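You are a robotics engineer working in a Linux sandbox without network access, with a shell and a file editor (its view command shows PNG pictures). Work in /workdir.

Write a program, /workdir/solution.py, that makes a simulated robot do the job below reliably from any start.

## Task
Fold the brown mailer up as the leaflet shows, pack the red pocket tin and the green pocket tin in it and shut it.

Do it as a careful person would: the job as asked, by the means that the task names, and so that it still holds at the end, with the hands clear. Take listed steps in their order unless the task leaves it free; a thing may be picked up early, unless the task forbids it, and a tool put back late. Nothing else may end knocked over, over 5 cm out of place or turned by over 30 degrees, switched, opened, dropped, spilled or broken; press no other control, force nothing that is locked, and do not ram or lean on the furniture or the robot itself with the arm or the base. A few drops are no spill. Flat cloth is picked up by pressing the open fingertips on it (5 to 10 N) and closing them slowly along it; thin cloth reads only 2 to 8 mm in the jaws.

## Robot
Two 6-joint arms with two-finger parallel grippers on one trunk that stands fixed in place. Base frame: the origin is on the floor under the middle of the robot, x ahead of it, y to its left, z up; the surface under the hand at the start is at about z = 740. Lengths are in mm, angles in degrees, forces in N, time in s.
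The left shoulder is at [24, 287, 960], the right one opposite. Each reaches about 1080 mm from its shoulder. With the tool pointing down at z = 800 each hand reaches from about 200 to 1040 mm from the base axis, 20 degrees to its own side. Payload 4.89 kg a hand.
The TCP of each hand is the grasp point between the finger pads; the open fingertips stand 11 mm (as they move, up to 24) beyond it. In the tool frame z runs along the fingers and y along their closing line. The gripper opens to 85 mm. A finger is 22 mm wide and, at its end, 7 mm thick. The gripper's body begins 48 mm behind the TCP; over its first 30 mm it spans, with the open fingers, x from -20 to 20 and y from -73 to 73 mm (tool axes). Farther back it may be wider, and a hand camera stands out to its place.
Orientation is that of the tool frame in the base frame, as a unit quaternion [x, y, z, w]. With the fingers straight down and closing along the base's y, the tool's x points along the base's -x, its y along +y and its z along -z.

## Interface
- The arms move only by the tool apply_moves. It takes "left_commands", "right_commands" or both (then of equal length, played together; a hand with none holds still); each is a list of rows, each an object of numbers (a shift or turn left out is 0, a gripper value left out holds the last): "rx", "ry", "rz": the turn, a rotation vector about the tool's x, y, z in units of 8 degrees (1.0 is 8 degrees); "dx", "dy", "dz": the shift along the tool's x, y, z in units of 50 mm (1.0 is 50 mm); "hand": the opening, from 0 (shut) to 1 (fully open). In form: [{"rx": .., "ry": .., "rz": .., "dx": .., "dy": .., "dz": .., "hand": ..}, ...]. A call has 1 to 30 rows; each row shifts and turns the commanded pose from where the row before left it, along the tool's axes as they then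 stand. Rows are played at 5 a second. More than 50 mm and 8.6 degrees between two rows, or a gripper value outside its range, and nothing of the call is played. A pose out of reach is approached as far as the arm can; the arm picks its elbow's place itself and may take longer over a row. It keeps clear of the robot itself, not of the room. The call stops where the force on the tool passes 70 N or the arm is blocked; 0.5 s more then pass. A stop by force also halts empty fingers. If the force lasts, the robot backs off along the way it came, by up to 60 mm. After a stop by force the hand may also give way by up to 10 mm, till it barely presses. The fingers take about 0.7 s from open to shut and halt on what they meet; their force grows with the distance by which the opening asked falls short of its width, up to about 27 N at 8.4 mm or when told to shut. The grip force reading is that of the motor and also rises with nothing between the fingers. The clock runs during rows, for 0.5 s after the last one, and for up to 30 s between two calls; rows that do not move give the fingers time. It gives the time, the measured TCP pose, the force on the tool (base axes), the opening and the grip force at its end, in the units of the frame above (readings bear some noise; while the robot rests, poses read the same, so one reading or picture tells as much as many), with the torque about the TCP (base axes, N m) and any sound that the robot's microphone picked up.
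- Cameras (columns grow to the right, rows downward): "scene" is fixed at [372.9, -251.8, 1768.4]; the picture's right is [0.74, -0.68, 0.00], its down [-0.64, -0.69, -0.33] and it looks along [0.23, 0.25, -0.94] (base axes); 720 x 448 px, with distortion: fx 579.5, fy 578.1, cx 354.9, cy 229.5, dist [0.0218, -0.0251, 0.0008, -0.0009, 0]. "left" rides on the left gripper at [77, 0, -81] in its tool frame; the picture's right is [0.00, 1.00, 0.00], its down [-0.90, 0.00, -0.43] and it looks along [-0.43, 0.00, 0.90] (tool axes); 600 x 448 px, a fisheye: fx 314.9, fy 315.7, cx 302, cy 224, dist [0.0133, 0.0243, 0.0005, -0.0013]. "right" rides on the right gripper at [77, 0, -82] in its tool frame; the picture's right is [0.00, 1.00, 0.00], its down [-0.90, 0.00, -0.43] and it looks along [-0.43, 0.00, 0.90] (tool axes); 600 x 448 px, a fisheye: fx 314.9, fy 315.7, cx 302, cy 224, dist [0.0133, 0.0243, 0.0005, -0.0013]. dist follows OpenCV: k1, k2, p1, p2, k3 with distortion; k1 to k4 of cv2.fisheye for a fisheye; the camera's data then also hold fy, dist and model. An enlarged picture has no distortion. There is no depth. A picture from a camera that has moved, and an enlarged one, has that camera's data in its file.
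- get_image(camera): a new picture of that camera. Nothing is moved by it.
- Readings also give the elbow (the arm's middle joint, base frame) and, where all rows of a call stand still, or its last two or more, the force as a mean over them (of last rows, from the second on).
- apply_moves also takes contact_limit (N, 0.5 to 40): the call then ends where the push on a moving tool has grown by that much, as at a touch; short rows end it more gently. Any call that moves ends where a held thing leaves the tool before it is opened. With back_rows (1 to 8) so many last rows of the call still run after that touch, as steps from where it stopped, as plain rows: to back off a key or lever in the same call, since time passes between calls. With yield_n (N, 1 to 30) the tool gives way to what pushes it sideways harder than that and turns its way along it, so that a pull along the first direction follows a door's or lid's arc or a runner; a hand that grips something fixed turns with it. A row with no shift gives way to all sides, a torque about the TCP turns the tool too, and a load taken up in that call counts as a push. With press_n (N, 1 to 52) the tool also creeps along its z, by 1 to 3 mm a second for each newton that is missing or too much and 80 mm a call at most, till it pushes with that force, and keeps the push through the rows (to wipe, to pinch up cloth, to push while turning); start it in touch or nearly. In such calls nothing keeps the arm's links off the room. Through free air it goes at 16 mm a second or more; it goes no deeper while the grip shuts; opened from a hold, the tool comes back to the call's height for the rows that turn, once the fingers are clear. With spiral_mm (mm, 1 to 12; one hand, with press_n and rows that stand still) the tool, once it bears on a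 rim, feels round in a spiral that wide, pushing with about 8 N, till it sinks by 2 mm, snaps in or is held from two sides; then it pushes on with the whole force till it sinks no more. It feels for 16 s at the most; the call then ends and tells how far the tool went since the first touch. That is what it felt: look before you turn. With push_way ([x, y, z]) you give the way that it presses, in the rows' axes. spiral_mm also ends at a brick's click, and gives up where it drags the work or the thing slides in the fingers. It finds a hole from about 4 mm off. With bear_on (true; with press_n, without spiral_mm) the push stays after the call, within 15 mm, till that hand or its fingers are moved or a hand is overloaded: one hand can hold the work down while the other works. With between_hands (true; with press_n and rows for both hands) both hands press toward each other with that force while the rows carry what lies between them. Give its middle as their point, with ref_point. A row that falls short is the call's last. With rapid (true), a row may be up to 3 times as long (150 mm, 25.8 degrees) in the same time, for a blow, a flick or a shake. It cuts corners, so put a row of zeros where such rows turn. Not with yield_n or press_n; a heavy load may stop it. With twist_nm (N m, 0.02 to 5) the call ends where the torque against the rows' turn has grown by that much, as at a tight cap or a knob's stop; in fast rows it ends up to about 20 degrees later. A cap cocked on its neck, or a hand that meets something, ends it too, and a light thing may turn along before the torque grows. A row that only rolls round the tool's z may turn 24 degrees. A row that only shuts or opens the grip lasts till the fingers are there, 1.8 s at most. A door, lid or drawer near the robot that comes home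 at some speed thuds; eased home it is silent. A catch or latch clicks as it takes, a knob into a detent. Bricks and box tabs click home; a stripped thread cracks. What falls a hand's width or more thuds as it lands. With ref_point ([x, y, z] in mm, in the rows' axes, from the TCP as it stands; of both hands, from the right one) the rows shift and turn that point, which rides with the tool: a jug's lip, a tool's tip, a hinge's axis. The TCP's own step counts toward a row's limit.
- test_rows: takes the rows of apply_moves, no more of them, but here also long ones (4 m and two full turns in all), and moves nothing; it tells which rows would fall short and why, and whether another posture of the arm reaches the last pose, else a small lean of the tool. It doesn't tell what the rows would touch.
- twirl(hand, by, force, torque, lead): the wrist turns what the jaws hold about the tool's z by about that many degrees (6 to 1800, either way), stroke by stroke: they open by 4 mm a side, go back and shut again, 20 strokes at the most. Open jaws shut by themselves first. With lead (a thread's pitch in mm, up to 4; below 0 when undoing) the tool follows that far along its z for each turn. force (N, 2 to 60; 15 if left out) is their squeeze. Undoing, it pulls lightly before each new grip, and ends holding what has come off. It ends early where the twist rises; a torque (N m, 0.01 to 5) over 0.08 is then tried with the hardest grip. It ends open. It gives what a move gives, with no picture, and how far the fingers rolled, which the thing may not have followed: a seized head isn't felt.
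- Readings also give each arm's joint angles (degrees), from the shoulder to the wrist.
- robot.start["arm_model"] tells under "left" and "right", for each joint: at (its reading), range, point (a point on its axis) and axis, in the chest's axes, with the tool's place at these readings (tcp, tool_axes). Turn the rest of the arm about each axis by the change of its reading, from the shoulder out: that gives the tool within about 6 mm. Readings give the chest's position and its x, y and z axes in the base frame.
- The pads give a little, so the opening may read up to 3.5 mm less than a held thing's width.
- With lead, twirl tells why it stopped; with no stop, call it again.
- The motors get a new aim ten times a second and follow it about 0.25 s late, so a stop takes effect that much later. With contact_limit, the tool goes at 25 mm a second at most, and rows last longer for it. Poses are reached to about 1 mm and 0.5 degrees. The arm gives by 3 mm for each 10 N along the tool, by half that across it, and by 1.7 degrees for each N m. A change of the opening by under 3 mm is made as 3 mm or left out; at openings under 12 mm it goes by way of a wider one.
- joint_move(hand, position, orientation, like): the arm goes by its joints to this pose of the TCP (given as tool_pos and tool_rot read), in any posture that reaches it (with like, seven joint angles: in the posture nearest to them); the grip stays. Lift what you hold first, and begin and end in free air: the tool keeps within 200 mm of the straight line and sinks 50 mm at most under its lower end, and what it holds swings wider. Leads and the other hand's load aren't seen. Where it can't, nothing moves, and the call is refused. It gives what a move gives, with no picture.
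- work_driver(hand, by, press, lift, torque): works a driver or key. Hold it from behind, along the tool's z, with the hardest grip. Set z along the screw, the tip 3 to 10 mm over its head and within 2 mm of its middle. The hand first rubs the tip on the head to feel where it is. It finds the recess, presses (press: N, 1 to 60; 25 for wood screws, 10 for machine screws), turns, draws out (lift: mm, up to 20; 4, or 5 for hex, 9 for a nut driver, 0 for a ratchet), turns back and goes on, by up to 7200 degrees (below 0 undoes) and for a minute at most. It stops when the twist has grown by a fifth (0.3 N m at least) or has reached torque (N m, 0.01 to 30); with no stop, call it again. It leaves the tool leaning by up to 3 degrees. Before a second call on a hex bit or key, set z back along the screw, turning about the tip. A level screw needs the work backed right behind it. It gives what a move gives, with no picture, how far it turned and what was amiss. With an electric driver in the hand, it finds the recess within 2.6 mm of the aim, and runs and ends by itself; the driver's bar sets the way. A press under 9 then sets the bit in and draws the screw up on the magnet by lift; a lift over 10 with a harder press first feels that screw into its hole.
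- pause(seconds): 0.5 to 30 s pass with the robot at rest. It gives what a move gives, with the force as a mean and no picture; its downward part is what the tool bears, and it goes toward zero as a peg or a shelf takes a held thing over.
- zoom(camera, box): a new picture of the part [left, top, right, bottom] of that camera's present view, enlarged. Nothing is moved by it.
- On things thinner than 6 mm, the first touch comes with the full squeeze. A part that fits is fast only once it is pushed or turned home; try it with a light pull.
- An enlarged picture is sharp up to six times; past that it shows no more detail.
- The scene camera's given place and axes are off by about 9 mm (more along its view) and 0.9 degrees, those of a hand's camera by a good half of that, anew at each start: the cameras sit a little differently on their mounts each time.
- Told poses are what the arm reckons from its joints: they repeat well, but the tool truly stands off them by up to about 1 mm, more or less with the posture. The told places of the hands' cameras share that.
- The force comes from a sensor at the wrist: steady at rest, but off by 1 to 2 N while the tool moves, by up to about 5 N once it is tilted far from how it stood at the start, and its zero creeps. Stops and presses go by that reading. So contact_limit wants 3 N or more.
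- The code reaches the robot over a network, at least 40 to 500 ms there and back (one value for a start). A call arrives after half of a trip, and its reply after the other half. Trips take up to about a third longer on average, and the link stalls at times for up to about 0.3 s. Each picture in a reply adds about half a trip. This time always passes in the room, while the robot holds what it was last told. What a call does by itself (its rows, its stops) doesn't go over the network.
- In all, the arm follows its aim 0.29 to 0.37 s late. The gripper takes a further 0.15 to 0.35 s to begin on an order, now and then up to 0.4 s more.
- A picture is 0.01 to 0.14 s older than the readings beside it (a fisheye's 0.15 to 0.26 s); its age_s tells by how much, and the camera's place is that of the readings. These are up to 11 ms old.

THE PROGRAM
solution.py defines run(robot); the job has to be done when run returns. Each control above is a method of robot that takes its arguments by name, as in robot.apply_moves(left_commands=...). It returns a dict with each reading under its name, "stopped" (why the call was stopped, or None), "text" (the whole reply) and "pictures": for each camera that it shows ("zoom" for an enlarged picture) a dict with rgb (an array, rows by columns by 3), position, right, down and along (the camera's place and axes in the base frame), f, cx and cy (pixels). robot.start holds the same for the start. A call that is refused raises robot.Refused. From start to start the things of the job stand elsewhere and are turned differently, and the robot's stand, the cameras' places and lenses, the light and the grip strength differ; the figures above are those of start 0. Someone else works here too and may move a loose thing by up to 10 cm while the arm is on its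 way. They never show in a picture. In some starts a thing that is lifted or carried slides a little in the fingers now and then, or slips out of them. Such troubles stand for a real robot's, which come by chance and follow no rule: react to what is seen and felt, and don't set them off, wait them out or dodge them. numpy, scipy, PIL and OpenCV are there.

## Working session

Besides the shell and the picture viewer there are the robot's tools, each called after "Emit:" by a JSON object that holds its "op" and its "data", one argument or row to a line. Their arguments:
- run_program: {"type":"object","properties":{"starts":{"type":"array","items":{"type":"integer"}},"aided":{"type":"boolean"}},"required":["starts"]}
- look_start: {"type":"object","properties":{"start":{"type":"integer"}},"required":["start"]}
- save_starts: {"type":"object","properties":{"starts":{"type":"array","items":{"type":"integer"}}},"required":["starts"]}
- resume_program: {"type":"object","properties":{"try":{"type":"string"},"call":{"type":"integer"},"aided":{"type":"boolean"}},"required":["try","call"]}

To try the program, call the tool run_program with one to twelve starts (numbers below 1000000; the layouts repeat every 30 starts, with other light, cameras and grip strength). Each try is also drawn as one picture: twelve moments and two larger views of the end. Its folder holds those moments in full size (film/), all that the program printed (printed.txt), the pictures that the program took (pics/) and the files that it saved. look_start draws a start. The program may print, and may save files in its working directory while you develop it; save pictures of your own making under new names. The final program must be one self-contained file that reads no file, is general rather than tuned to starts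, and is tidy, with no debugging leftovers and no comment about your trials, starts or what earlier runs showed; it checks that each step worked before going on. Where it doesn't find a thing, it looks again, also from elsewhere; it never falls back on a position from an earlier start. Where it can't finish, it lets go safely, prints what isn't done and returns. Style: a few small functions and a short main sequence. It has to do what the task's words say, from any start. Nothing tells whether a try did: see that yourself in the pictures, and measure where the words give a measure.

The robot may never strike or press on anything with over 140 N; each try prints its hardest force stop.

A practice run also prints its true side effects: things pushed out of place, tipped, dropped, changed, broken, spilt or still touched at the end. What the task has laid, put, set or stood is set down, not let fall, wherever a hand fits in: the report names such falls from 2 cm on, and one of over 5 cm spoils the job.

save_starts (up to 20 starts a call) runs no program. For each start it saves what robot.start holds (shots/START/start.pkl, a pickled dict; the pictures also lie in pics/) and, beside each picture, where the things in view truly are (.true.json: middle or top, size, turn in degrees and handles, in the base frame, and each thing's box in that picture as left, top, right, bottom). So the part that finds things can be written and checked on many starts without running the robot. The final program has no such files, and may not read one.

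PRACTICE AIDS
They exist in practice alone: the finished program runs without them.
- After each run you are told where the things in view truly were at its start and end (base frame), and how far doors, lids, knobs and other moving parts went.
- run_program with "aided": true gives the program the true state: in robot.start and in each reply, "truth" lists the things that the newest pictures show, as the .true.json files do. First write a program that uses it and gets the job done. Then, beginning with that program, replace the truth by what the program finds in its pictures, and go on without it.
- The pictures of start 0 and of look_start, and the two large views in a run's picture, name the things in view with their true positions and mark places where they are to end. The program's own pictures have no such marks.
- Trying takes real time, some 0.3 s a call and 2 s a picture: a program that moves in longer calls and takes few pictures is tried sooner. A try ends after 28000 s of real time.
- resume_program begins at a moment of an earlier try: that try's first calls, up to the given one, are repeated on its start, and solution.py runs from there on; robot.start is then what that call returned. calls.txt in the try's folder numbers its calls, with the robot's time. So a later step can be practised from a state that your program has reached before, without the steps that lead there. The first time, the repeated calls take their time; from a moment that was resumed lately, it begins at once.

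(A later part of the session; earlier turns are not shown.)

```bash
cd /workdir; cat dev/src/30_sight.py
```

```text
# ---------------------------------------------------------------- sight

def outline_samples():
    """Points along the panels' outlines: the panel's number, the place on the flat blank, the way out."""
    samples = []
    for number, (*_, outline) in enumerate(PANELS.values()):
        sense = np.sign(cv2.contourArea(np.float32(outline), True))
        for start, run in zip(outline, np.roll(outline, -1, 0) - outline):
            count = round(np.linalg.norm(run) / 7)
            samples += [(number, *(start + run * (i + 0.5) / count), 0, *unit([run[1], -run[0], 0]) * sense)
                        for i in range(count)]
    samples = np.array(samples)
    return samples[:, 0].astype(int), samples[:, 1:4], samples[:, 4:]


def panel_map():
    """The number of the panel at each millimetre of the flat blank, counted from (-300, -300)."""
    numbers = np.full((600, 600), 255, np.uint8)
    for number, (*_, outline) in enumerate(PANELS.values()):
        cv2.fillPoly(numbers, [np.int32(np.round(outline + 300))], number)
    return numbers


EDGE_PANEL, EDGE_POINT, EDGE_OUT = outline_samples()
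PANEL_MAP = panel_map()


class View:
    """A hand camera's picture, with its colours measured against the table's."""

    def __init__(self, picture, error):
        self.camera, self.error = picture, error
        self.eye = np.array(picture["position"])
        self.axes = np.column_stack([picture[name] for name in ("right", "down", "along")])
        rgb = cv2.GaussianBlur(np.float32(picture["rgb"]), (0, 0), 0.7)
        gripper = (rgb.max(2) < 70) & (np.arange(len(rgb))[:, None] > 0.55 * len(rgb))
        self.known = 1 - cv2.dilate(np.float32(gripper), np.ones((11, 11)))
        chroma = -np.diff(np.log(rgb + 4), axis=2)
        lit = chroma[rgb.min(2) > 50]
        chroma -= np.median(lit[lit[:, 0] < np.percentile(lit[:, 0], 40)], axis=0)
        self.red, self.yellow = np.float32(chroma.transpose(2, 0, 1)).copy()
        self.light = np.log(rgb.mean(2) + 4)
        self.warm = np.minimum(self.red + 0.55 * self.yellow, 0.45)
        card = (self.warm > 0.25) & (abs(self.yellow - 0.1 - 0.25 * self.red) < 0.2)
        self.card = cv2.GaussianBlur(np.float32(card), (0, 0), 1)

    def corrected(self, error):
        view = copy.copy(self)
        view.error = error.copy()
        return view

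    def project(self, points, error=None):
        """Pixels of points in the base frame. The error is the camera's shift and turn on its mount."""
        error = self.error if error is None else error
        local = ((points - self.eye) @ self.axes - error[:3]) @ cv2.Rodrigues(np.radians(error[3:]))[0]
        radius = np.hypot(local[..., 0], local[..., 1]) + 1e-9
        angle = np.arctan2(radius, local[..., 2])
        scale = angle * np.polyval([*self.camera["dist"][::-1], 1], angle ** 2) / radius
        return local[..., :2] * scale[..., None] * (self.camera["f"], self.camera["fy"]) + (self.camera["cx"], self.camera["cy"])

    @staticmethod
    def at(image, pixels):
        return map_coordinates(image, [pixels[..., 1], pixels[..., 0]], order=1)

    def edges(self, panels):
        """The mailer's edges that this camera can see: panel, point, pixel, way out, and whether no card is behind."""
        axes, shifts = panels
        frames = axes[EDGE_PANEL]
        out = np.einsum("nij,nj->ni", frames, EDGE_OUT)
        places = np.einsum("nij,nj->ni", frames, EDGE_POINT) + shifts[EDGE_PANEL]
        eyes, rays = np.einsum("kij,ki->kj", axes, self.eye - shifts), (places + 4 * out - self.eye) @ axes
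        far = -eyes[:, 2:] / rays[..., 2]
        hits = np.clip(eyes[:, None, :2] + far[..., None] * rays[..., :2] + 300.5, 0, 599).astype(int)
        far[PANEL_MAP[hits[..., 1], hits[..., 0]] != np.arange(len(axes))[:, None]] = np.inf
        behind = far.min(0)
        across = np.cross(np.cross(frames[:, :, 2], out), places - self.eye)
        across *= (np.sign((across * out).sum(1)) / np.linalg.norm(across, axis=1))[:, None]
        face = np.sign((across * frames[:, :, 2]).sum(1))[:, None] * CARD / 2
        places += face * frames[:, :, 2]
        pixels = self.project(places)
        ways = self.project(places + across) - pixels
        ways /= np.linalg.norm(ways, axis=1)[:, None]
        seen = (behind > 1.005) & (self.at(self.known, pixels) > 0.5)
        return EDGE_PANEL[seen], (EDGE_POINT + face * W)[seen], pixels[seen], ways[seen], np.isinf(behind[seen])

    def support(self, panels):
        """For each edge point in view, how well the picture bears it out (-1 to 1)."""
        _, _, pixels, ways, free = self.edges(panels)
        inner, outer = pixels - 3 * ways, pixels + 3 * ways
        card_in, card_out = self.at(self.card, inner), self.at(self.card, outer)
        contrast = np.minimum(abs(self.at(self.light, inner) - self.at(self.light, outer)) / 0.2, 1)
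        return np.where(free, 1.5 * card_in - card_out - 0.5, (0.9 * contrast - 0.3) * card_in - 0.7 * (1 - card_in))

    def misfit(self, panels, reach):
        """Edge points, how far along its way out the nearest clear edge lies from each, and its weight."""
        numbers, points, pixels, ways, free = self.edges(panels)
        offsets = steps(-reach, reach, 0.25)
        probes = pixels[:, None] + offsets[:, None] * ways[:, None]
        warm, light = (self.at(image, probes - ways[:, None]) - self.at(image, probes + ways[:, None])
                       for image in (self.warm, self.light))
        strength = np.where(free[:, None], warm, abs(light)) * self.at(self.card, probes - 2.5 * ways[:, None])
        best = (strength * np.exp(-(offsets / reach) ** 2)).argmax(1)
        weights = np.clip(strength[np.arange(len(best)), best] / 0.2 - 0.2, 0, 1) * np.where(free, 1, 0.3)
        return numbers, points, ways, offsets[best], weights / (1 + (3 * offsets[best] / reach) ** 2)


def support(mailer, views):
    panels = mailer.panels()
    return np.concatenate([view.support(panels) for view in views])


def search_place(mailer, views, spread):
    """Tries the mailer's shape at all places and turns about where it was."""
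    axes, shifts = Mailer(0, 0, 0, mailer.folds).panels()
    shape = (np.einsum("nij,nj->ni", axes[EDGE_PANEL], EDGE_POINT - 6 * EDGE_OUT) + shifts[EDGE_PANEL])[::4]
    grid = np.mgrid[-spread:spread:12, -spread:spread:12, :1].reshape(3, -1).T + (mailer.x, mailer.y, 0)
    found = []
    for yaw in range(0, 360, 6):
        points = grid[:, None] + shape @ turn(W, yaw).T
        cover = sum(view.at(view.card + 0.4 * (1 - view.known), view.project(points)).sum(1) for view in views)
        found.append((cover.max(), *grid[cover.argmax(), :2], yaw))
    return [Mailer(*place, mailer.folds) for _, *place in sorted(found)[-4:]]


def search_folds(mailer, views, names):
    """Tries each named crease through its range, and takes a new angle where the pictures clearly favour it."""
    for name in names:
        if name[0] == "outer":
            side = name[1]
            trials = [{name: fold, ("top", side): bend, ("inner", side): bend}
                      for fold, bend in [(90, 90), *itertools.product(steps(0, 70, 5), steps(0, 70, 10))]]
        else:
            trials = [{name: fold} for fold in (steps(-9, 99, 3) if name in ("back", "front", "lid") else steps(-25, 125, 5))]
        options = [mailer] + [mailer.folded(folds) for folds in trials]
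        mailer = max(options, key=lambda option: support(option, views).sum() + 6 * (option is options[0]))
    return mailer


def refine(mailer, views, certainty, loose):
    """Fits the place, the loose creases and the two cameras' errors to the edges; tells how sure the errors then are."""
    start = np.array([*views[0].error, *views[1].error, mailer.x, mailer.y, mailer.yaw, *map(mailer.folds.get, loose)])
    prior = block_diag(certainty, np.diag([1e-4] * 3 + [0.05] * len(loose)))

    def mailer_of(state):
        return Mailer(*state[12:15], mailer.folds | dict(zip(loose, state[15:])))

    state = start.copy()
    for reach in (7, 5, 4, 3, 3) if loose else (12, 9, 6, 4, 3, 3):
        nudged = np.vstack([state, state + 0.01 * np.eye(len(state))])
        shapes = [mailer_of(other).panels() for other in nudged]
        normal, pull = prior.copy(), prior @ (start - state)
        for view, part in zip(views, (slice(0, 6), slice(6, 12))):
            numbers, points, ways, offsets, weights = view.corrected(state[part]).misfit(shapes[0], reach)
            pixels = np.array([view.project(np.einsum("nij,nj->ni", axes[numbers], points) + shifts[numbers], other[part])
                               for other, (axes, shifts) in zip(nudged, shapes)])
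            slopes = ((pixels[1:] - pixels[0]) * ways).sum(2) / 0.01
            normal += slopes * weights @ slopes.T
            pull += slopes @ (weights * offsets)
        state += np.linalg.solve(normal, pull)
    return mailer_of(state), state[:12], np.linalg.inv(np.linalg.inv(normal)[:12, :12])


def find_edge(views):
    """The x of the table's near edge, where the floor's grey gives way to the table's colour."""
    points = np.mgrid[250:700:2, -450:450:10, TABLE:TABLE + 1].transpose(1, 2, 3, 0)[:, :, 0]
    rise = 0
    for view in views:
        pixels = view.project(points)
        table = view.at(np.float32(np.hypot(view.red, view.yellow) < 0.1), pixels)
        clear = view.at(view.known * (1 - view.card), pixels)
        rise += ((table[8:] - table[:-8]) * clear[8:] * clear[:-8]).sum(1)
    rise = np.convolve(rise, np.ones(7) / 7, "same")
    return points[rise.argmax() + 4, 0, 0] if rise.max() > 15 else None


def find_tin(views, colour, floor, middle, spread):
    """The place of the tin that stands on that floor: a round rim with its colour inside. None if it isn't seen."""
    ring = np.array([(cos(angle), sin(angle), 0) for angle in range(0, 360, 15)])
    tinted = [np.float32(view.red > 0.62 + view.yellow.clip(0) / 2 if colour == "red" else view.red < -0.14) for view in views]

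    def tint(places):
        points = places[:, None] + np.vstack([ring[::2] * 24 - 6 * W, ring[::3] * 14])
        return np.max([view.at(mask * view.known, view.project(points)).mean(1) for view, mask in zip(views, tinted)], axis=0)

    def rim(places):
        total = 0
        for view in views:
            inner, outer = (view.project(places[:, None] + ring * radius) for radius in (TIN - 1.5, TIN + 1.5))
            change = np.hypot(*(view.at(image, inner) - view.at(image, outer) for image in (view.red, view.light)))
            total += (np.tanh(change / 0.3) * view.at(view.known, outer)).mean(1)
        return total

    def around(middle, spread, step):
        return np.mgrid[-spread:spread:step, -spread:spread:step, :1].reshape(3, -1).T + (*middle[:2], floor + TIN_HEIGHT)

    places = around(middle, spread, 8)
    places = np.unique(np.vstack([around(place, 4, 2) for place in places[tint(places) > 0.25]] or [places[:1]]), axis=0)
    places = around(places[(rim(places) + 0.5 * tint(places)).argmax()], 3, 0.5)
    scores = rim(places) + 0.5 * tint(places)
    return places[scores.argmax(), :2], scores.max()
```

```bash
cd /workdir; cat dev/src/40_paths.py dev/src/50_bench.py
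```

```text
# ---------------------------------------------------------------- paths, in the mailer's axes

# Points on the edges of the shut fingers, in the tool's axes, from the middle of their tips.
FINGERS = np.array([(x * wide, y * thick, -up) for x in (1, -1) for y in (1, 0, -1)
                    for wide, thick, low in ((11, 4.4, 0), (11, 7, 3.5), (7.5, 12, 6.3))
                    for up in np.arange(low, 42)])


def against(mailer, name, u, v, folds, axes, fingers=FINGERS):
    """The pose in which the shut fingers touch a panel's outer face, their tips over the point (u, v)."""
    frame, shift = mailer.frames(folds)[name]
    points, outline = vec(u, v, 0) + fingers @ axes.T @ frame, PANELS[name][3]
    over = np.all((points[:, :2] >= outline.min(0)) & (points[:, :2] <= outline.max(0)), axis=1)
    return tips_at(shift + frame @ vec(u, v, -CARD / 2 - points[over, 2].max()), axes)


def pressing(u, v, axes, depth=10):
    """Holds the card down: the arm gives like a spring, so the depth sets the force."""
    return tips_at(vec(u, v, CARD / 2 - depth - (FINGERS @ axes[2]).min()), axes)


def pinch_pose(mailer, side, opening=0.0):
    """Takes the front wall from above, near one end."""
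    pose = tips_at(vec(side * 42, -51.5, 36), tool(side * 25, 0, side * U))
    return shifted(swung(pose, vec(0, -51.5, 0), U, 90 - mailer.folds["front"]), 0, opening)


def front_wall_path(mailer, first, last):
    """The right hand takes the front wall's edge on its flank, then pushes it over with the tips."""
    return [against(mailer, "front", 25, np.interp(fold, (0, 60, 120), (-118, -105, -97)), {"front": fold}, tool(0, -30))
            for fold in steps(first, last, 7)]


def back_wall_path(mailer, first, last):
    """The right hand swings the lid up by the tuck flap, then slides down to push on the back wall itself."""
    def on(name, u, v, fold):
        axes = tool(np.interp(fold, (60, 120), (60, 35)), np.interp(fold, (70, 120), (0, 22)), W)
        return against(mailer, name, u, v, {"back": fold, "lid": min(5, fold / 3)}, axes)

    path = [on("tuck", 60, 234, fold) for fold in steps(first, min(last, 122), 5)]
    if last > 122:
        path += [on("lid", u, v, 122) for u, v in zip(np.linspace(50, 15, 5), np.linspace(205, 122, 5))]
        path += [on("back", 10, 100, fold) for fold in steps(122, last, 6)]
    return path


def ear_path(mailer, name, first, last):
    end = -1 if name[0] == "front ear" else 1
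    axes = tool(name[1] * 55, -8)
    return [against(mailer, name, name[1] * 121, end * 76, {name: fold}, axes) for fold in steps(first, last, 12)]


def side_raise_path(mailer, side, first):
    """Takes the side flap's end on the fingers' back and stands it up against the walls."""
    return [against(mailer, ("inner", side), side * 200, -12,
                    {("outer", side): fold, ("top", side): fold / 12, ("inner", side): fold / 12},
                    tool(side * np.interp(fold, (30, 90), (45, 15)), -8))
            for fold in steps(first, 90, 7)]


def side_roll_path(mailer, side):
    """One open finger rolls the inner wall over and down; then the jaws close on the double wall."""
    axes, opening = tool(0, -8), 46
    finger = FINGERS[side * (FINGERS @ axes[0]) <= 0]
    over = [against(mailer, ("inner", side), side * np.interp(fold, (15, 90), (202, 197)), -10,
                    {("outer", side): 90, ("top", side): fold / 2, ("inner", side): fold / 2}, axes, finger)
            for fold in steps(15, 90, 12)]
    tips = [pose[0] + axes[:, 2] * finger_length(0) for pose in over] + [vec(side * 46, -10, w) for w in steps(60, 28, 8)]
    path = [tips_at(point + U * side * opening / 2, axes, opening) for point in tips]
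    for gap in [*steps(opening, 14, 3.3), 0]:
        low = np.interp(gap, (0, 22, 32, opening), (15, 12, 15, 26))
        path.append(tips_at(vec(side * min(85, 91 - gap / 2), -10, low), axes, gap))
    return path


def gripping(mailer, name, u, v, way, camera, folds=None):
    """The pose that pinches a panel, the tips at (u, v) and the fingers along a way (as on the flat blank)."""
    frame, shift = mailer.frames(folds)[name]
    z = frame @ unit([*way, 0])
    x = np.cross(frame[:, 2], z)
    x *= np.sign(x @ camera)
    return tips_at(shift + frame @ vec(u, v, 0), np.column_stack([x, np.cross(z, x), z]))


def fold_over_path(mailer, name, u, v, axes, depth, gap, folds=None):
    """One finger swings a flap over its crease at (u, v); the other comes down behind and the jaws close to a gap."""
    parent, _, axis, _ = PANELS[name]
    frame, shift = mailer.frames(folds)[parent]
    crease, out, inward, reach, opening = shift + frame @ vec(u, v, 0), frame @ np.cross(W, axis), frame[:, 2], 41, 47
    pad = [(reach * cos(fold), reach * sin(fold) - 13 * cos(fold), opening) for fold in steps(-6, 90, 12)]
    pad += [(-down, reach, opening) for down in steps(0, depth, 9)[1:]]
    pad += [(-depth, width - 2.5, width) for width in steps(reach + 2, max(gap, 13), 5)]
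    path = [tips_at(crease + out * along + inward * (across - width / 2), axes, width) for along, across, width in pad]
    return path + [shifted(path[-1], -inward * (path[-1][2] - max(gap, 6)) / 3, gap)]


def side_wall_pose(side):
    return tips_at(vec(side * 85, -8, 46), tool(0, -40))


def tuck_pose(mailer, fold):
    """The right hand pinches the tuck flap from the side."""
    return gripping(mailer, "tuck", 52, 246, (-1, 0), mailer.frames({"tuck": fold})["tuck"][0][:, 1], {"tuck": fold})


def wall_top_pose(side, v, lean, depth):
    """The shut fingertips on the top of a side wall."""
    return shifted(touching(vec(side * 85, v, 64.4), W, tool(side * lean, -8)), -depth * W)


def tin_pose(u, v, floor, heading, opening=0.0):
    """Holds a tin by the top of its rim. The hand leans toward the heading, counted from the front."""
    return tips_at(vec(u, v, floor + 10), turn(W, heading) @ tool(0, -15), opening)


def lid_path(mailer, first, last):
    return [against(mailer, "lid", 10, 196, {"lid": fold}, tool(np.interp(fold, (0, 60), (55, 25)), np.interp(fold, (0, 60), (25, 0)), U))
            for fold in steps(first, last, 8)]


def roof_pose(mailer, lid, tuck):
    """The open fingertips astride the tuck crease: one on the lid, one on the flap."""
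    folds = {"lid": lid, "tuck": tuck}
    on_lid, on_tuck = mailer.outside("lid", 0, 184, folds)[0], mailer.outside("tuck", 0, 250, folds)[0]
    across = unit(on_tuck - on_lid)
    return tips_at((on_lid + on_tuck) / 2, np.column_stack([U, across, np.cross(U, across)]), np.linalg.norm(on_tuck - on_lid))


def view_pose(side):
    axes = tool(side * 35, -22)
    return vec(0, 20, 50) - 320 * axes[:, 2], axes, 0.0

# ---------------------------------------------------------------- the bench

class Bench:
    """The two hands at work on the mailer. Poses are in the mailer's axes."""

    def __init__(self, robot):
        self.robot = robot
        self.arms = Arms(robot)
        self.mailer = None

    def move(self, ways, **limits):
        placed = {side: [self.mailer.placed(pose) for pose in poses] for side, poses in ways.items()}
        return self.arms.move(placed, **limits)

    def aim(self, side):
        return self.mailer.local(self.arms.aim[side])

    def pose(self, side):
        return self.mailer.local(self.arms.pose(side))

    def over(self, side, poses):
        """The way to the first of the poses, over the top of the mailer, and on through them."""
        top = max((shift + PANELS[name][3] @ axes[:, :2].T)[:, 2].max()
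                  for name, (axes, shift) in self.mailer.frames().items())
        ends = self.aim(side), poses[0]
        height = max(top + 60, *(pose[0][2] for pose in ends))
        return [shifted(pose, W * (height - pose[0][2])) for pose in ends] + list(poses)

    def go(self, ways):
        return self.move({side: self.over(side, poses) for side, poses in ways.items()})

    def park(self, *sides):
        self.go({side: [view_pose(side)] for side in sides})

    def take(self, side, grip, opening=30):
        self.go({side: [drawn_back(grip, 50, opening), shifted(grip, 0, opening), grip]})

    def let_go(self, side, opening=30):
        pose = self.pose(side)
        self.move({side: [shifted(pose, 0, opening), drawn_back(pose, 50, opening)]})
```

```bash
cd /workdir; cat dev/src/60_steps.py dev/steps1.py dev/dbg.py dev/b.sh dev/l.sh dev/last.sh
```

```text
# ---------------------------------------------------------------- the steps

def raise_side(bench, side):
    """Tips the mailer by its front wall, gets a finger under the side flap and stands the flap up."""
    mailer = bench.mailer
    grip, path = pinch_pose(mailer, -side), side_raise_path(mailer, side, 15)
    bench.take(-side, grip)
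    bench.move({-side: [swung(grip, vec(-side * 88, 0, 0), V, -side * 9)],
                side: bench.over(side, [shifted(path[0], side * 40 * U)])})
    bench.move({side: path[:1]}, step=20)
    bench.move({-side: [shifted(grip, -3 * W)]})
    bench.move({side: path + path[:2:-1] + [drawn_back(path[3], 40)]})
    bench.let_go(-side)


def nudge_walls(bench, side):
    """Swings both walls upright once more, so that they rest as steep as they can."""
    mailer = bench.mailer

    def front(fold):
        return swung(pinch_pose(mailer, side), vec(0, -51.5, 0), U, mailer.folds["front"] - fold)

    def back(fold):
        return gripping(mailer, ("back ear", -side), -side * 112, 82, (side * 0.45, -1), -V,
                        {"back": fold, ("back ear", -side): 88})

    bench.take(side, front(mailer.folds["front"]))
    bench.take(-side, back(mailer.folds["back"]))
    bench.move({-side: [back(fold) for fold in (*steps(mailer.folds["back"], 96, 6), 88, 82)]})
    bench.let_go(-side)
    bench.move({side: [front(fold) for fold in (*steps(mailer.folds["front"], 95, 6), 88, 82)]})
    bench.let_go(side)


def gather_walls(bench, side):
    """Pinches the ends of both ears on one side and pushes down, which pulls both walls upright."""
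    grip = tips_at(vec(side * 85, 6, 19), tool(0, -28))
    bench.take(side, grip, 44)
    slope = (bench.mailer.folds["front"] + bench.mailer.folds["back"]) / 2
    goal = bench.pose(side)[0][2] - 1.5 - 0.73 * (84 - slope)
    for depth in steps(8, 23, 1.5):
        bench.move({side: [shifted(grip, -depth * W)]})
        if bench.pose(side)[0][2] < goal:
            break


def roll_side(bench, side, help_depth):
    """Rolls the side flap over the ears, clamps it and drags the inner wall down till its tab clicks home."""
    mailer = bench.mailer
    path = side_raise_path(mailer, side, mailer.folds["outer", side] - 12)
    bench.go({side: [shifted(path[0], side * 30 * U)] + path})
    bench.move({side: side_roll_path(mailer, side)})
    tell(bench, "clamped")
    clamp, hold = bench.aim(side), bench.aim(-side)
    bench.move({side: [shifted(clamp, -depth * W) for depth in steps(6, 26, 2)],
                -side: [shifted(hold, -depth * W) for depth in np.linspace(0, help_depth, 11)]})
    tell(bench, "pressed")


def pack_tin(bench, side, place, goal, heading):
    u, v, _ = bench.mailer.local((vec(*place, TABLE), np.eye(3), 0))[0]
    pick = tin_pose(u, v, -CARD / 2, 0)
    bench.take(side, pick, 85)
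    tell(bench, "picked")
    bench.go({side: [tin_pose(*goal, CARD / 2 + height, heading) for height in (30, 10, 4, 0)]})
    tell(bench, "set")
    bench.let_go(side, 61)


def slide_tin(bench, side, start, goal):
    axes = tool(0, -12)
    bench.go({side: [tips_at(vec(start[0] + 50, start[1], 12), axes)]})
    bench.move({side: [tips_at(vec(goal[0] + 27 + 8, goal[1], 12), axes)]}, step=10)
    bench.move({side: [shifted(bench.aim(side), 6 * U)]})


def hold_down(bench, side):
    bench.go({side: [wall_top_pose(side, -10, 55, -10), wall_top_pose(side, -10, 55, 11)]})


def fold_tuck(bench):
    mailer = bench.mailer
    bench.take(1, tuck_pose(mailer, mailer.folds["tuck"]), 50)
    trace(bench, {1: [tuck_pose(mailer, fold) for fold in (*steps(mailer.folds["tuck"], 140, 8), *steps(132, 80, 8))]}, 6, 'tuck')
    bench.let_go(1)


def fold_wing(bench, side):
    path = fold_over_path(bench.mailer, ("wing", side), side * 77, 174, tool(side * 70, 0, W), 30, 0)
    bench.go({side: [drawn_back(shifted(path[0], 15 * V), 60), shifted(path[0], 15 * V)]})
    trace(bench, {side: path}, 5, 'wing')
    bench.let_go(side, 85)
def s_front(b, peak=160):
    m = b.mailer
    P = front_wall_path(m, -3, peak)
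    b.go({-1: [pressing(-45, 22, tool(-15, 10))], 1: [shifted(P[0], vec(0, -30, -5))]})
    b.move({1: P[:6]}); tell(b, 'front 30'); b.move({1: P[6:-3]}); tell(b, 'front'); b.move({1: P[-3:]}); tell(b, 'peak')
    back = front_wall_path(m, peak, 66)
    b.move({1: back + [shifted(back[-1], vec(0, -20, 20))]}); tell(b, 'rest')
    b.park(1, -1); aided_look(b, pic=False)
def s_back1(b, dv=60):
    m = b.mailer; g = pinch_pose(m, -1)
    b.go({-1: [drawn_back(g, 50, 30), shifted(g, 0, 30), g]})
    g = shifted(g, vec(0, dv, 1)); b.move({-1: [g]}, step=20); aided_look(b, 'moved', False); m = b.mailer
    g = b.aim(-1)
    P = back_wall_path(m, 7.5, 85)
    b.move({-1: [swung(g, vec(-131, 0, 0), V, -14)], 1: b.over(1, [shifted(P[0], 40 * U)])})
    b.move({1: [P[0]]}, step=20); tell(b, 'under')
    b.move({-1: [g]}); tell(b, 'down')
    b.move({-1: [shifted(g, 0, 30), drawn_back(g, 50, 30)]}); shot(b); tell(b, 'free')
    b.go({-1: [pressing(-40, 20, tool(-15, -15))]}); tell(b, 'held')
    trace(b, {1: P}, 6, 'lift')
    back = back_wall_path(m, 25, 85)[::-1]
    b.move({1: back + [shifted(back[-1], 70 * U)]}); tell(b, 'rest')
    b.park(1, -1); aided_look(b)
def s_back2(b, peak=160):
    m = b.mailer; P = back_wall_path(m, m.folds['back'] - 8, peak)
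    b.go({-1: [pressing(-150, 20, tool(-25, 0, -U))], 1: [shifted(P[0], 40 * U)]}); tell(b, 'held')
    trace(b, {1: P}, 5, 'back'); shot(b)
    back = back_wall_path(m, 60, peak)[::-1]
    b.move({1: back + [shifted(back[-1], 70 * U)]}); tell(b, 'rest')
    b.park(1, -1); aided_look(b)
def s_ears(b, side, peak=150):
    m = b.mailer
    b.go({-side: [pressing(-side * 15, -10, tool(-side * 15, -8))]})
    for name in (('front ear', side), ('back ear', side)):
        P = ear_path(m, name, -15, peak)
        b.go({side: [shifted(P[0], side * 40 * U)] + P[:8]}); tell(b, 'ear')
        b.move({side: P[8:]}); tell(b, 'peak')
        back = ear_path(m, name, peak, 75)
        b.move({side: back + [drawn_back(back[-1], 80)]}); tell(b, 'rest')
    b.park(1, -1); aided_look(b)
def s_side(b, side):
    m = b.mailer; g = pinch_pose(m, -side)
    b.go({-side: [drawn_back(g, 50, 30), shifted(g, 0, 30), g]})
    g = swung(g, vec(0, -51.5, 0), U, m.folds['front'] - 89); b.move({-side: [g]}); aided_look(b, 'pinched', False); m = b.mailer
    g = b.aim(-side)
    P = side_raise_path(m, side, 15)
    b.move({-side: [swung(g, vec(-side * 88, 0, 0), V, -side * 9)], side: b.over(side, [shifted(P[0], side * 40 * U)])})
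    b.move({side: [P[0]]}, step=20); tell(b, 'under')
    b.move({-side: [shifted(g, -3 * W)]}); tell(b, 'down')
    trace(b, {side: P}, 4, 'raise'); shot(b)
    P = side_roll_path(m, side)
    trace(b, {side: P}, 4, 'roll'); shot(b)
    b.move({side: [shifted(P[-1], 0, 40), drawn_back(P[-1], 70, 40)]}); tell(b, 'off')
    b.move({-side: [shifted(g, 0, 30), drawn_back(g, 50, 30)]})
    b.park(1, -1); aided_look(b)
def s_side(b, side, nudge=True):
    m = b.mailer; g = pinch_pose(m, -side)
    b.go({-side: [drawn_back(g, 50, 30), shifted(g, 0, 30), g]})
    g = swung(g, vec(0, -51.5, 0), U, m.folds['front'] - 90); b.move({-side: [g]}); aided_look(b, 'pinched', False); m = b.mailer
    g = b.aim(-side)
    if nudge:
        P = back_wall_path(m, 55, 95)
        b.go({1: [shifted(P[0], 40 * U)] + P}); tell(b, 'nudged')
        b.move({1: P[::-1] + [shifted(P[0], 90 * U)]}); aided_look(b, 'rest', False); m = b.mailer
    P = side_raise_path(m, side, 15)
    b.move({-side: [swung(g, vec(-side * 88, 0, 0), V, -side * 9)], side: b.over(side, [shifted(P[0], side * 40 * U)])})
    b.move({side: [P[0]]}, step=20)
    b.move({-side: [shifted(g, -3 * W)]})
    b.move({side: P}); tell(b, 'raised')
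    P = side_roll_path(m, side)
    b.move({side: P[:8]}); tell(b, 'roll'); trace(b, {side: P[8:]}, 4, 'roll'); 
    trace(b, {side: [shifted(P[-1], -k * W) for k in (3, 6, 9, 12, 15)]}, 1, 'push'); shot(b)
    b.move({side: [shifted(P[-1], -10 * W, 40), drawn_back(P[-1], 70, 40)]}); tell(b, 'off')
    b.move({-side: [shifted(g, 0, 30), drawn_back(g, 50, 30)]})
    b.park(1, -1); aided_look(b)
def known(b, **f):
    for k, v in f.items(): b.robot.truth.setdefault(k, dict(now=v, at=-1))
    b.mailer = b.robot.mailer()
def s_raise(b, side):
    m = b.mailer; g = pinch_pose(m, -side)
    b.go({-side: [drawn_back(g, 50, 30), shifted(g, 0, 30), g]})
    g = swung(g, vec(0, -51.5, 0), U, m.folds['front'] - 90); b.move({-side: [g]}); aided_look(b, 'pinched', False); m = b.mailer
    g = b.aim(-side)
    P = side_raise_path(m, side, 15)
    b.move({-side: [swung(g, vec(-side * 88, 0, 0), V, -side * 9)], side: b.over(side, [shifted(P[0], side * 40 * U)])})
    b.move({side: [P[0]]}, step=20)
    b.move({-side: [shifted(g, -3 * W)]})
    b.move({side: P}); tell(b, 'raised')
    P = side_raise_path(m, side, 35)
    b.move({side: P[::-1]})
    b.move({-side: [shifted(g, 0, 30), drawn_back(g, 50, 30)]}); aided_look(b, pic=False)
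def s_gather(b, side):
    G = gather_path(side)
    b.go({side: [shifted(G[0], 15 * W), G[0]]}); tell(b, 'landed')
    trace(b, {side: G[1:]}, 3, 'gather'); shot(b)
def s_roll(b, side):
    m = b.mailer
    b.move({side: side_raise_path(m, side, 35)}); tell(b, 'raised')
    P = side_roll_path(m, side)
    trace(b, {side: P}, 3, 'roll')
    trace(b, {side: [shifted(P[-1], -k * W) for k in (3, 6, 9, 12)]}, 1, 'push'); shot(b)
    b.move({side: [shifted(P[-1], -10 * W, 40), drawn_back(P[-1], 70, 40)]}); tell(b, 'off')
def roll2(m, side, lean=-8):
    axes, opening = tool(0, lean), 46
    inner_finger = FINGERS[side * (FINGERS @ axes[0]) <= 0]
    path = [against(m, ("inner", side), side * np.interp(fold, (15, 90), (202, 197)), -10,
                    {("outer", side): 90, ("top", side): fold / 2, ("inner", side): fold / 2}, axes, inner_finger)
            for fold in steps(15, 90, 12)]
    tips = [pose[0] + axes[:, 2] * finger_length(0) for pose in path] + [vec(side * 46, -10, w) for w in steps(60, 28, 8)]
    path = [tips_at(point + U * side * opening / 2, axes, opening) for point in tips]
    return path + [tips_at(vec(side * min(85, 91 - gap / 2), -10, 28), axes, gap) for gap in [*steps(opening, 14, 3.3), 0]]
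def s_nudge(b, side):
    m = b.mailer; ax = tool(0, -12); way = []
    for wall, end in (('back', 1), ('front', -1)):
        ear = (wall + ' ear', side)
        def at(fold):
            R, t = m.frames({wall: fold, ear: 90})[ear]
            return tips_at(t + R @ vec(side * 117, end * 72, 0) + 4 * V, ax)
        a, z = at(m.folds[wall]), at(98)
        way += [shifted(a, 0, 44), a, at(82), z, at(90), shifted(at(90), 0, 44)]
    b.go({side: [drawn_back(way[0], 50)] + way[:4]}); tell(b, 'back in')
    b.move({side: way[4:10]}); tell(b, 'front in')
    b.move({side: way[10:]}); tell(b, 'rest')
def s_both(b, side):
    g = tips_at(vec(side * 85, 6, 19), tool(0, -28))
    b.move({side: [shifted(g, 0, 44), g]}); tell(b, 'both')
    g = shifted(g, -12 * W); b.move({side: [g]}, step=6); tell(b, 'down')
    return g

# ================= development layer
import builtins, pickle
np.set_printoptions(precision=1, suppress=True, linewidth=200)
_states = {}
_log = open('log.txt', 'w')
def print(*a):
    builtins.print(*a, file=_log); _log.flush()
def _key(n):
    n = n.replace('brown mailer ', ''); s = {'left': -1, 'right': 1}.get(n.split()[0])
    if s: n = n.split(' ', 1)[1]
    n = {'front wall': 'front', 'back wall': 'back', 'wall top': 'top', 'outer wall': 'outer', 'inner wall': 'inner', 'lid wing': 'wing', 'tuck flap': 'tuck'}.get(n, n)
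    return (n, s) if s else n
def _nm(k): return k if isinstance(k, str) else ''.join(w[0] for w in k[0].split()).upper() + 'lr'[k[1] > 0] if ' ' in k[0] else k[0][:3] + 'LR'[k[1] > 0]
class Spy:
    def __init__(s, robot):
        s._r = robot; s.start = robot.start; s.Refused = robot.Refused; s.truth = {}; s.n = 0; s.t = 0; s.note(robot.start)
    def note(s, r):
        s.t = r.get('time_s', s.t)
        for t in r.get('truth') or []:
            s.truth[_key(t['name'])] = dict(t, at=s.n)
    def __getattr__(s, name):
        f = getattr(s._r, name)
        def call(*a, **k):
            r = f(*a, **k); s.n += 1; s.note(r)
            b = s.__dict__.get('bench')
            if b:
                _states[s.n] = dict(n=s.n, aim=dict(b.arms.aim), truth=dict(s.truth), **({'mailer': (b.mailer.x, b.mailer.y, b.mailer.yaw, dict(b.mailer.folds))} if b.mailer else {}))
                pickle.dump(_states, open('states.pkl', 'wb'))
            if name in ('apply_moves', 'joint_move'):
                if r['stopped']: print('  #%d STOP' % s.n, r['stopped'][:160])
                odd = {k: v for k, v in r.items() if k not in ('stopped', 'text', 'time_s', 'truth', 'pictures', 'stops so far', 'chest position', 'chest axes') and not any(k.endswith(e) for e in ('tool_pos', 'tool_rot', 'contact_force', 'moment', 'grip_width', 'grip_force', 'joint angles', 'elbow', 'z of', 'mean force', 'mean moment'))}
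                if odd: print('  #%d' % s.n, str(odd)[:300])
            return r
        return call
    def mailer(s):
        t = s.truth['brown mailer']
        return Mailer(t['centre'][0], t['centre'][1], t['yaw'], {k: v['now'] for k, v in s.truth.items() if 'now' in v})
def tell(b, tag=''):
    s = b.robot; t = s.truth.get('brown mailer'); out = ''
    if t: out = '%s yaw %s tilt %s ' % (t['centre'], t['yaw'], t['tilt']) + ' '.join('%s%s=%.0f' % (_nm(k), '' if v['at'] == s.n else '?', v['now']) for k, v in s.truth.items() if 'now' in v and abs(v['now']) > 1.5)
    F = ' '.join('%s F%s e%.0f w%.0f' % ('LR'[h > 0], b.mailer.axes.T @ b.arms.read(h, 'contact_force'), np.linalg.norm(b.arms.pose(h)[0] - b.arms.aim[h][0]), b.arms.pose(h)[2]) for h in (-1, 1))
    print('#%d t%.0f' % (s.n, s.t), tag, '|', out.replace('.0', ''), '|', F)
def shot(b, cam='scene', r=190, at=(0, 20, 60)):
    if cam != 'scene': return b.robot.get_image(camera=cam)
    if not hasattr(b, '_sc'):
        b._sc = (b.robot.start.get('pictures') or {}).get('scene') or b.robot.get_image(camera='scene')['pictures']['scene']
    c = b._sc; d = b.mailer.origin + b.mailer.axes @ vec(*at) - c['position']; z = d @ c['along']
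    x, y, h = c['cx'] + c['f'] * (d @ c['right']) / z, c['cy'] + c['f'] * (d @ c['down']) / z, c['f'] * r / z
    return b.robot.zoom(camera='scene', box=[int(max(0, x - 1.3 * h)), int(max(0, y - h)), int(min(719, x + 1.3 * h)), int(min(447, y + h))])
def aided_look(b, tag='look', pic=True):
    if pic: shot(b)
    b.mailer = b.robot.mailer(); tell(b, tag)
def trace(b, ways, every=3, tag='', **kw):
    n = max(map(len, ways.values()))
    for i in range(0, n, every):
        b.move({s: p[i:i + every] or p[-1:] for s, p in ways.items()}, **kw); tell(b, '%s%d' % (tag, min(n, i + every)))
def begin(robot):
    b = Bench(Spy(robot)); b.robot.bench = b
    if STATE:
        st = pickle.loads(STATE); b.arms.aim = st['aim']; b.robot.n = st['n']; b.robot.truth = st['truth'] | b.robot.truth
        for k, v in st.get('more', {}).items(): setattr(b, k, v)
        if 'mailer' in st and not b.robot.truth: b.mailer = Mailer(*st['mailer']); return b
    if not b.robot.truth: b.robot.get_image(camera='scene')
    b.mailer = b.robot.mailer(); tell(b, 'begin'); return b
def sync(b, *sides):
    for s in sides: b.arms.aim[s] = (*b.arms.pose(s)[:2], b.arms.aim[s][2])
def look(b, tag='look'):
    b.park(1, -1)
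    for c in ('left', 'right'): b.robot.get_image(camera=c)
    b.mailer = b.robot.mailer(); tell(b, tag); return b.mailer
Bench.look = look
def known(b, **f):
    for k, v in f.items(): b.robot.truth.setdefault(k, dict(now=v, at=-1))
    b.mailer = b.robot.mailer()
#!/bin/bash
# usage: b.sh [run call] < tail
cd /workdir; { cat dev/src/*.py; python3 - "$@" <<'P'
import sys,pickle,glob
a=sys.argv[1:]
if not a: print('STATE = None')
else:
    d=glob.glob('runs/%03d_*'%int(a[0]))[0]; f=glob.glob(d+'/**/states.pkl',recursive=True)
    st=pickle.load(open(f[0],'rb'))[int(a[1])]
    print('STATE = %r'%pickle.dumps(st))
P
cat dev/dbg.py -; } > solution.py; python3 -m py_compile solution.py
#!/bin/bash
cd /workdir; d=$(ls -d runs/* | tail -1); echo $d; cat $d/log.txt | sed -E -e "s/(${1:-win[RL]|FEl|BEl})\??=[-0-9]+ //g" -e 's/ tilt 0//' | cut -c1-220
#!/bin/bash
cd /workdir; d=$(ls -d runs/* | tail -1); echo $d; date +%T; cat $d/log.txt; n=$(ls $d/pics/*.png 2>/dev/null | grep -v '/000_' | tail -${3:-9}); [ -n "$n" ] && python3 dev/mont.py ${1:-3} ${2:-0.7} $n
```

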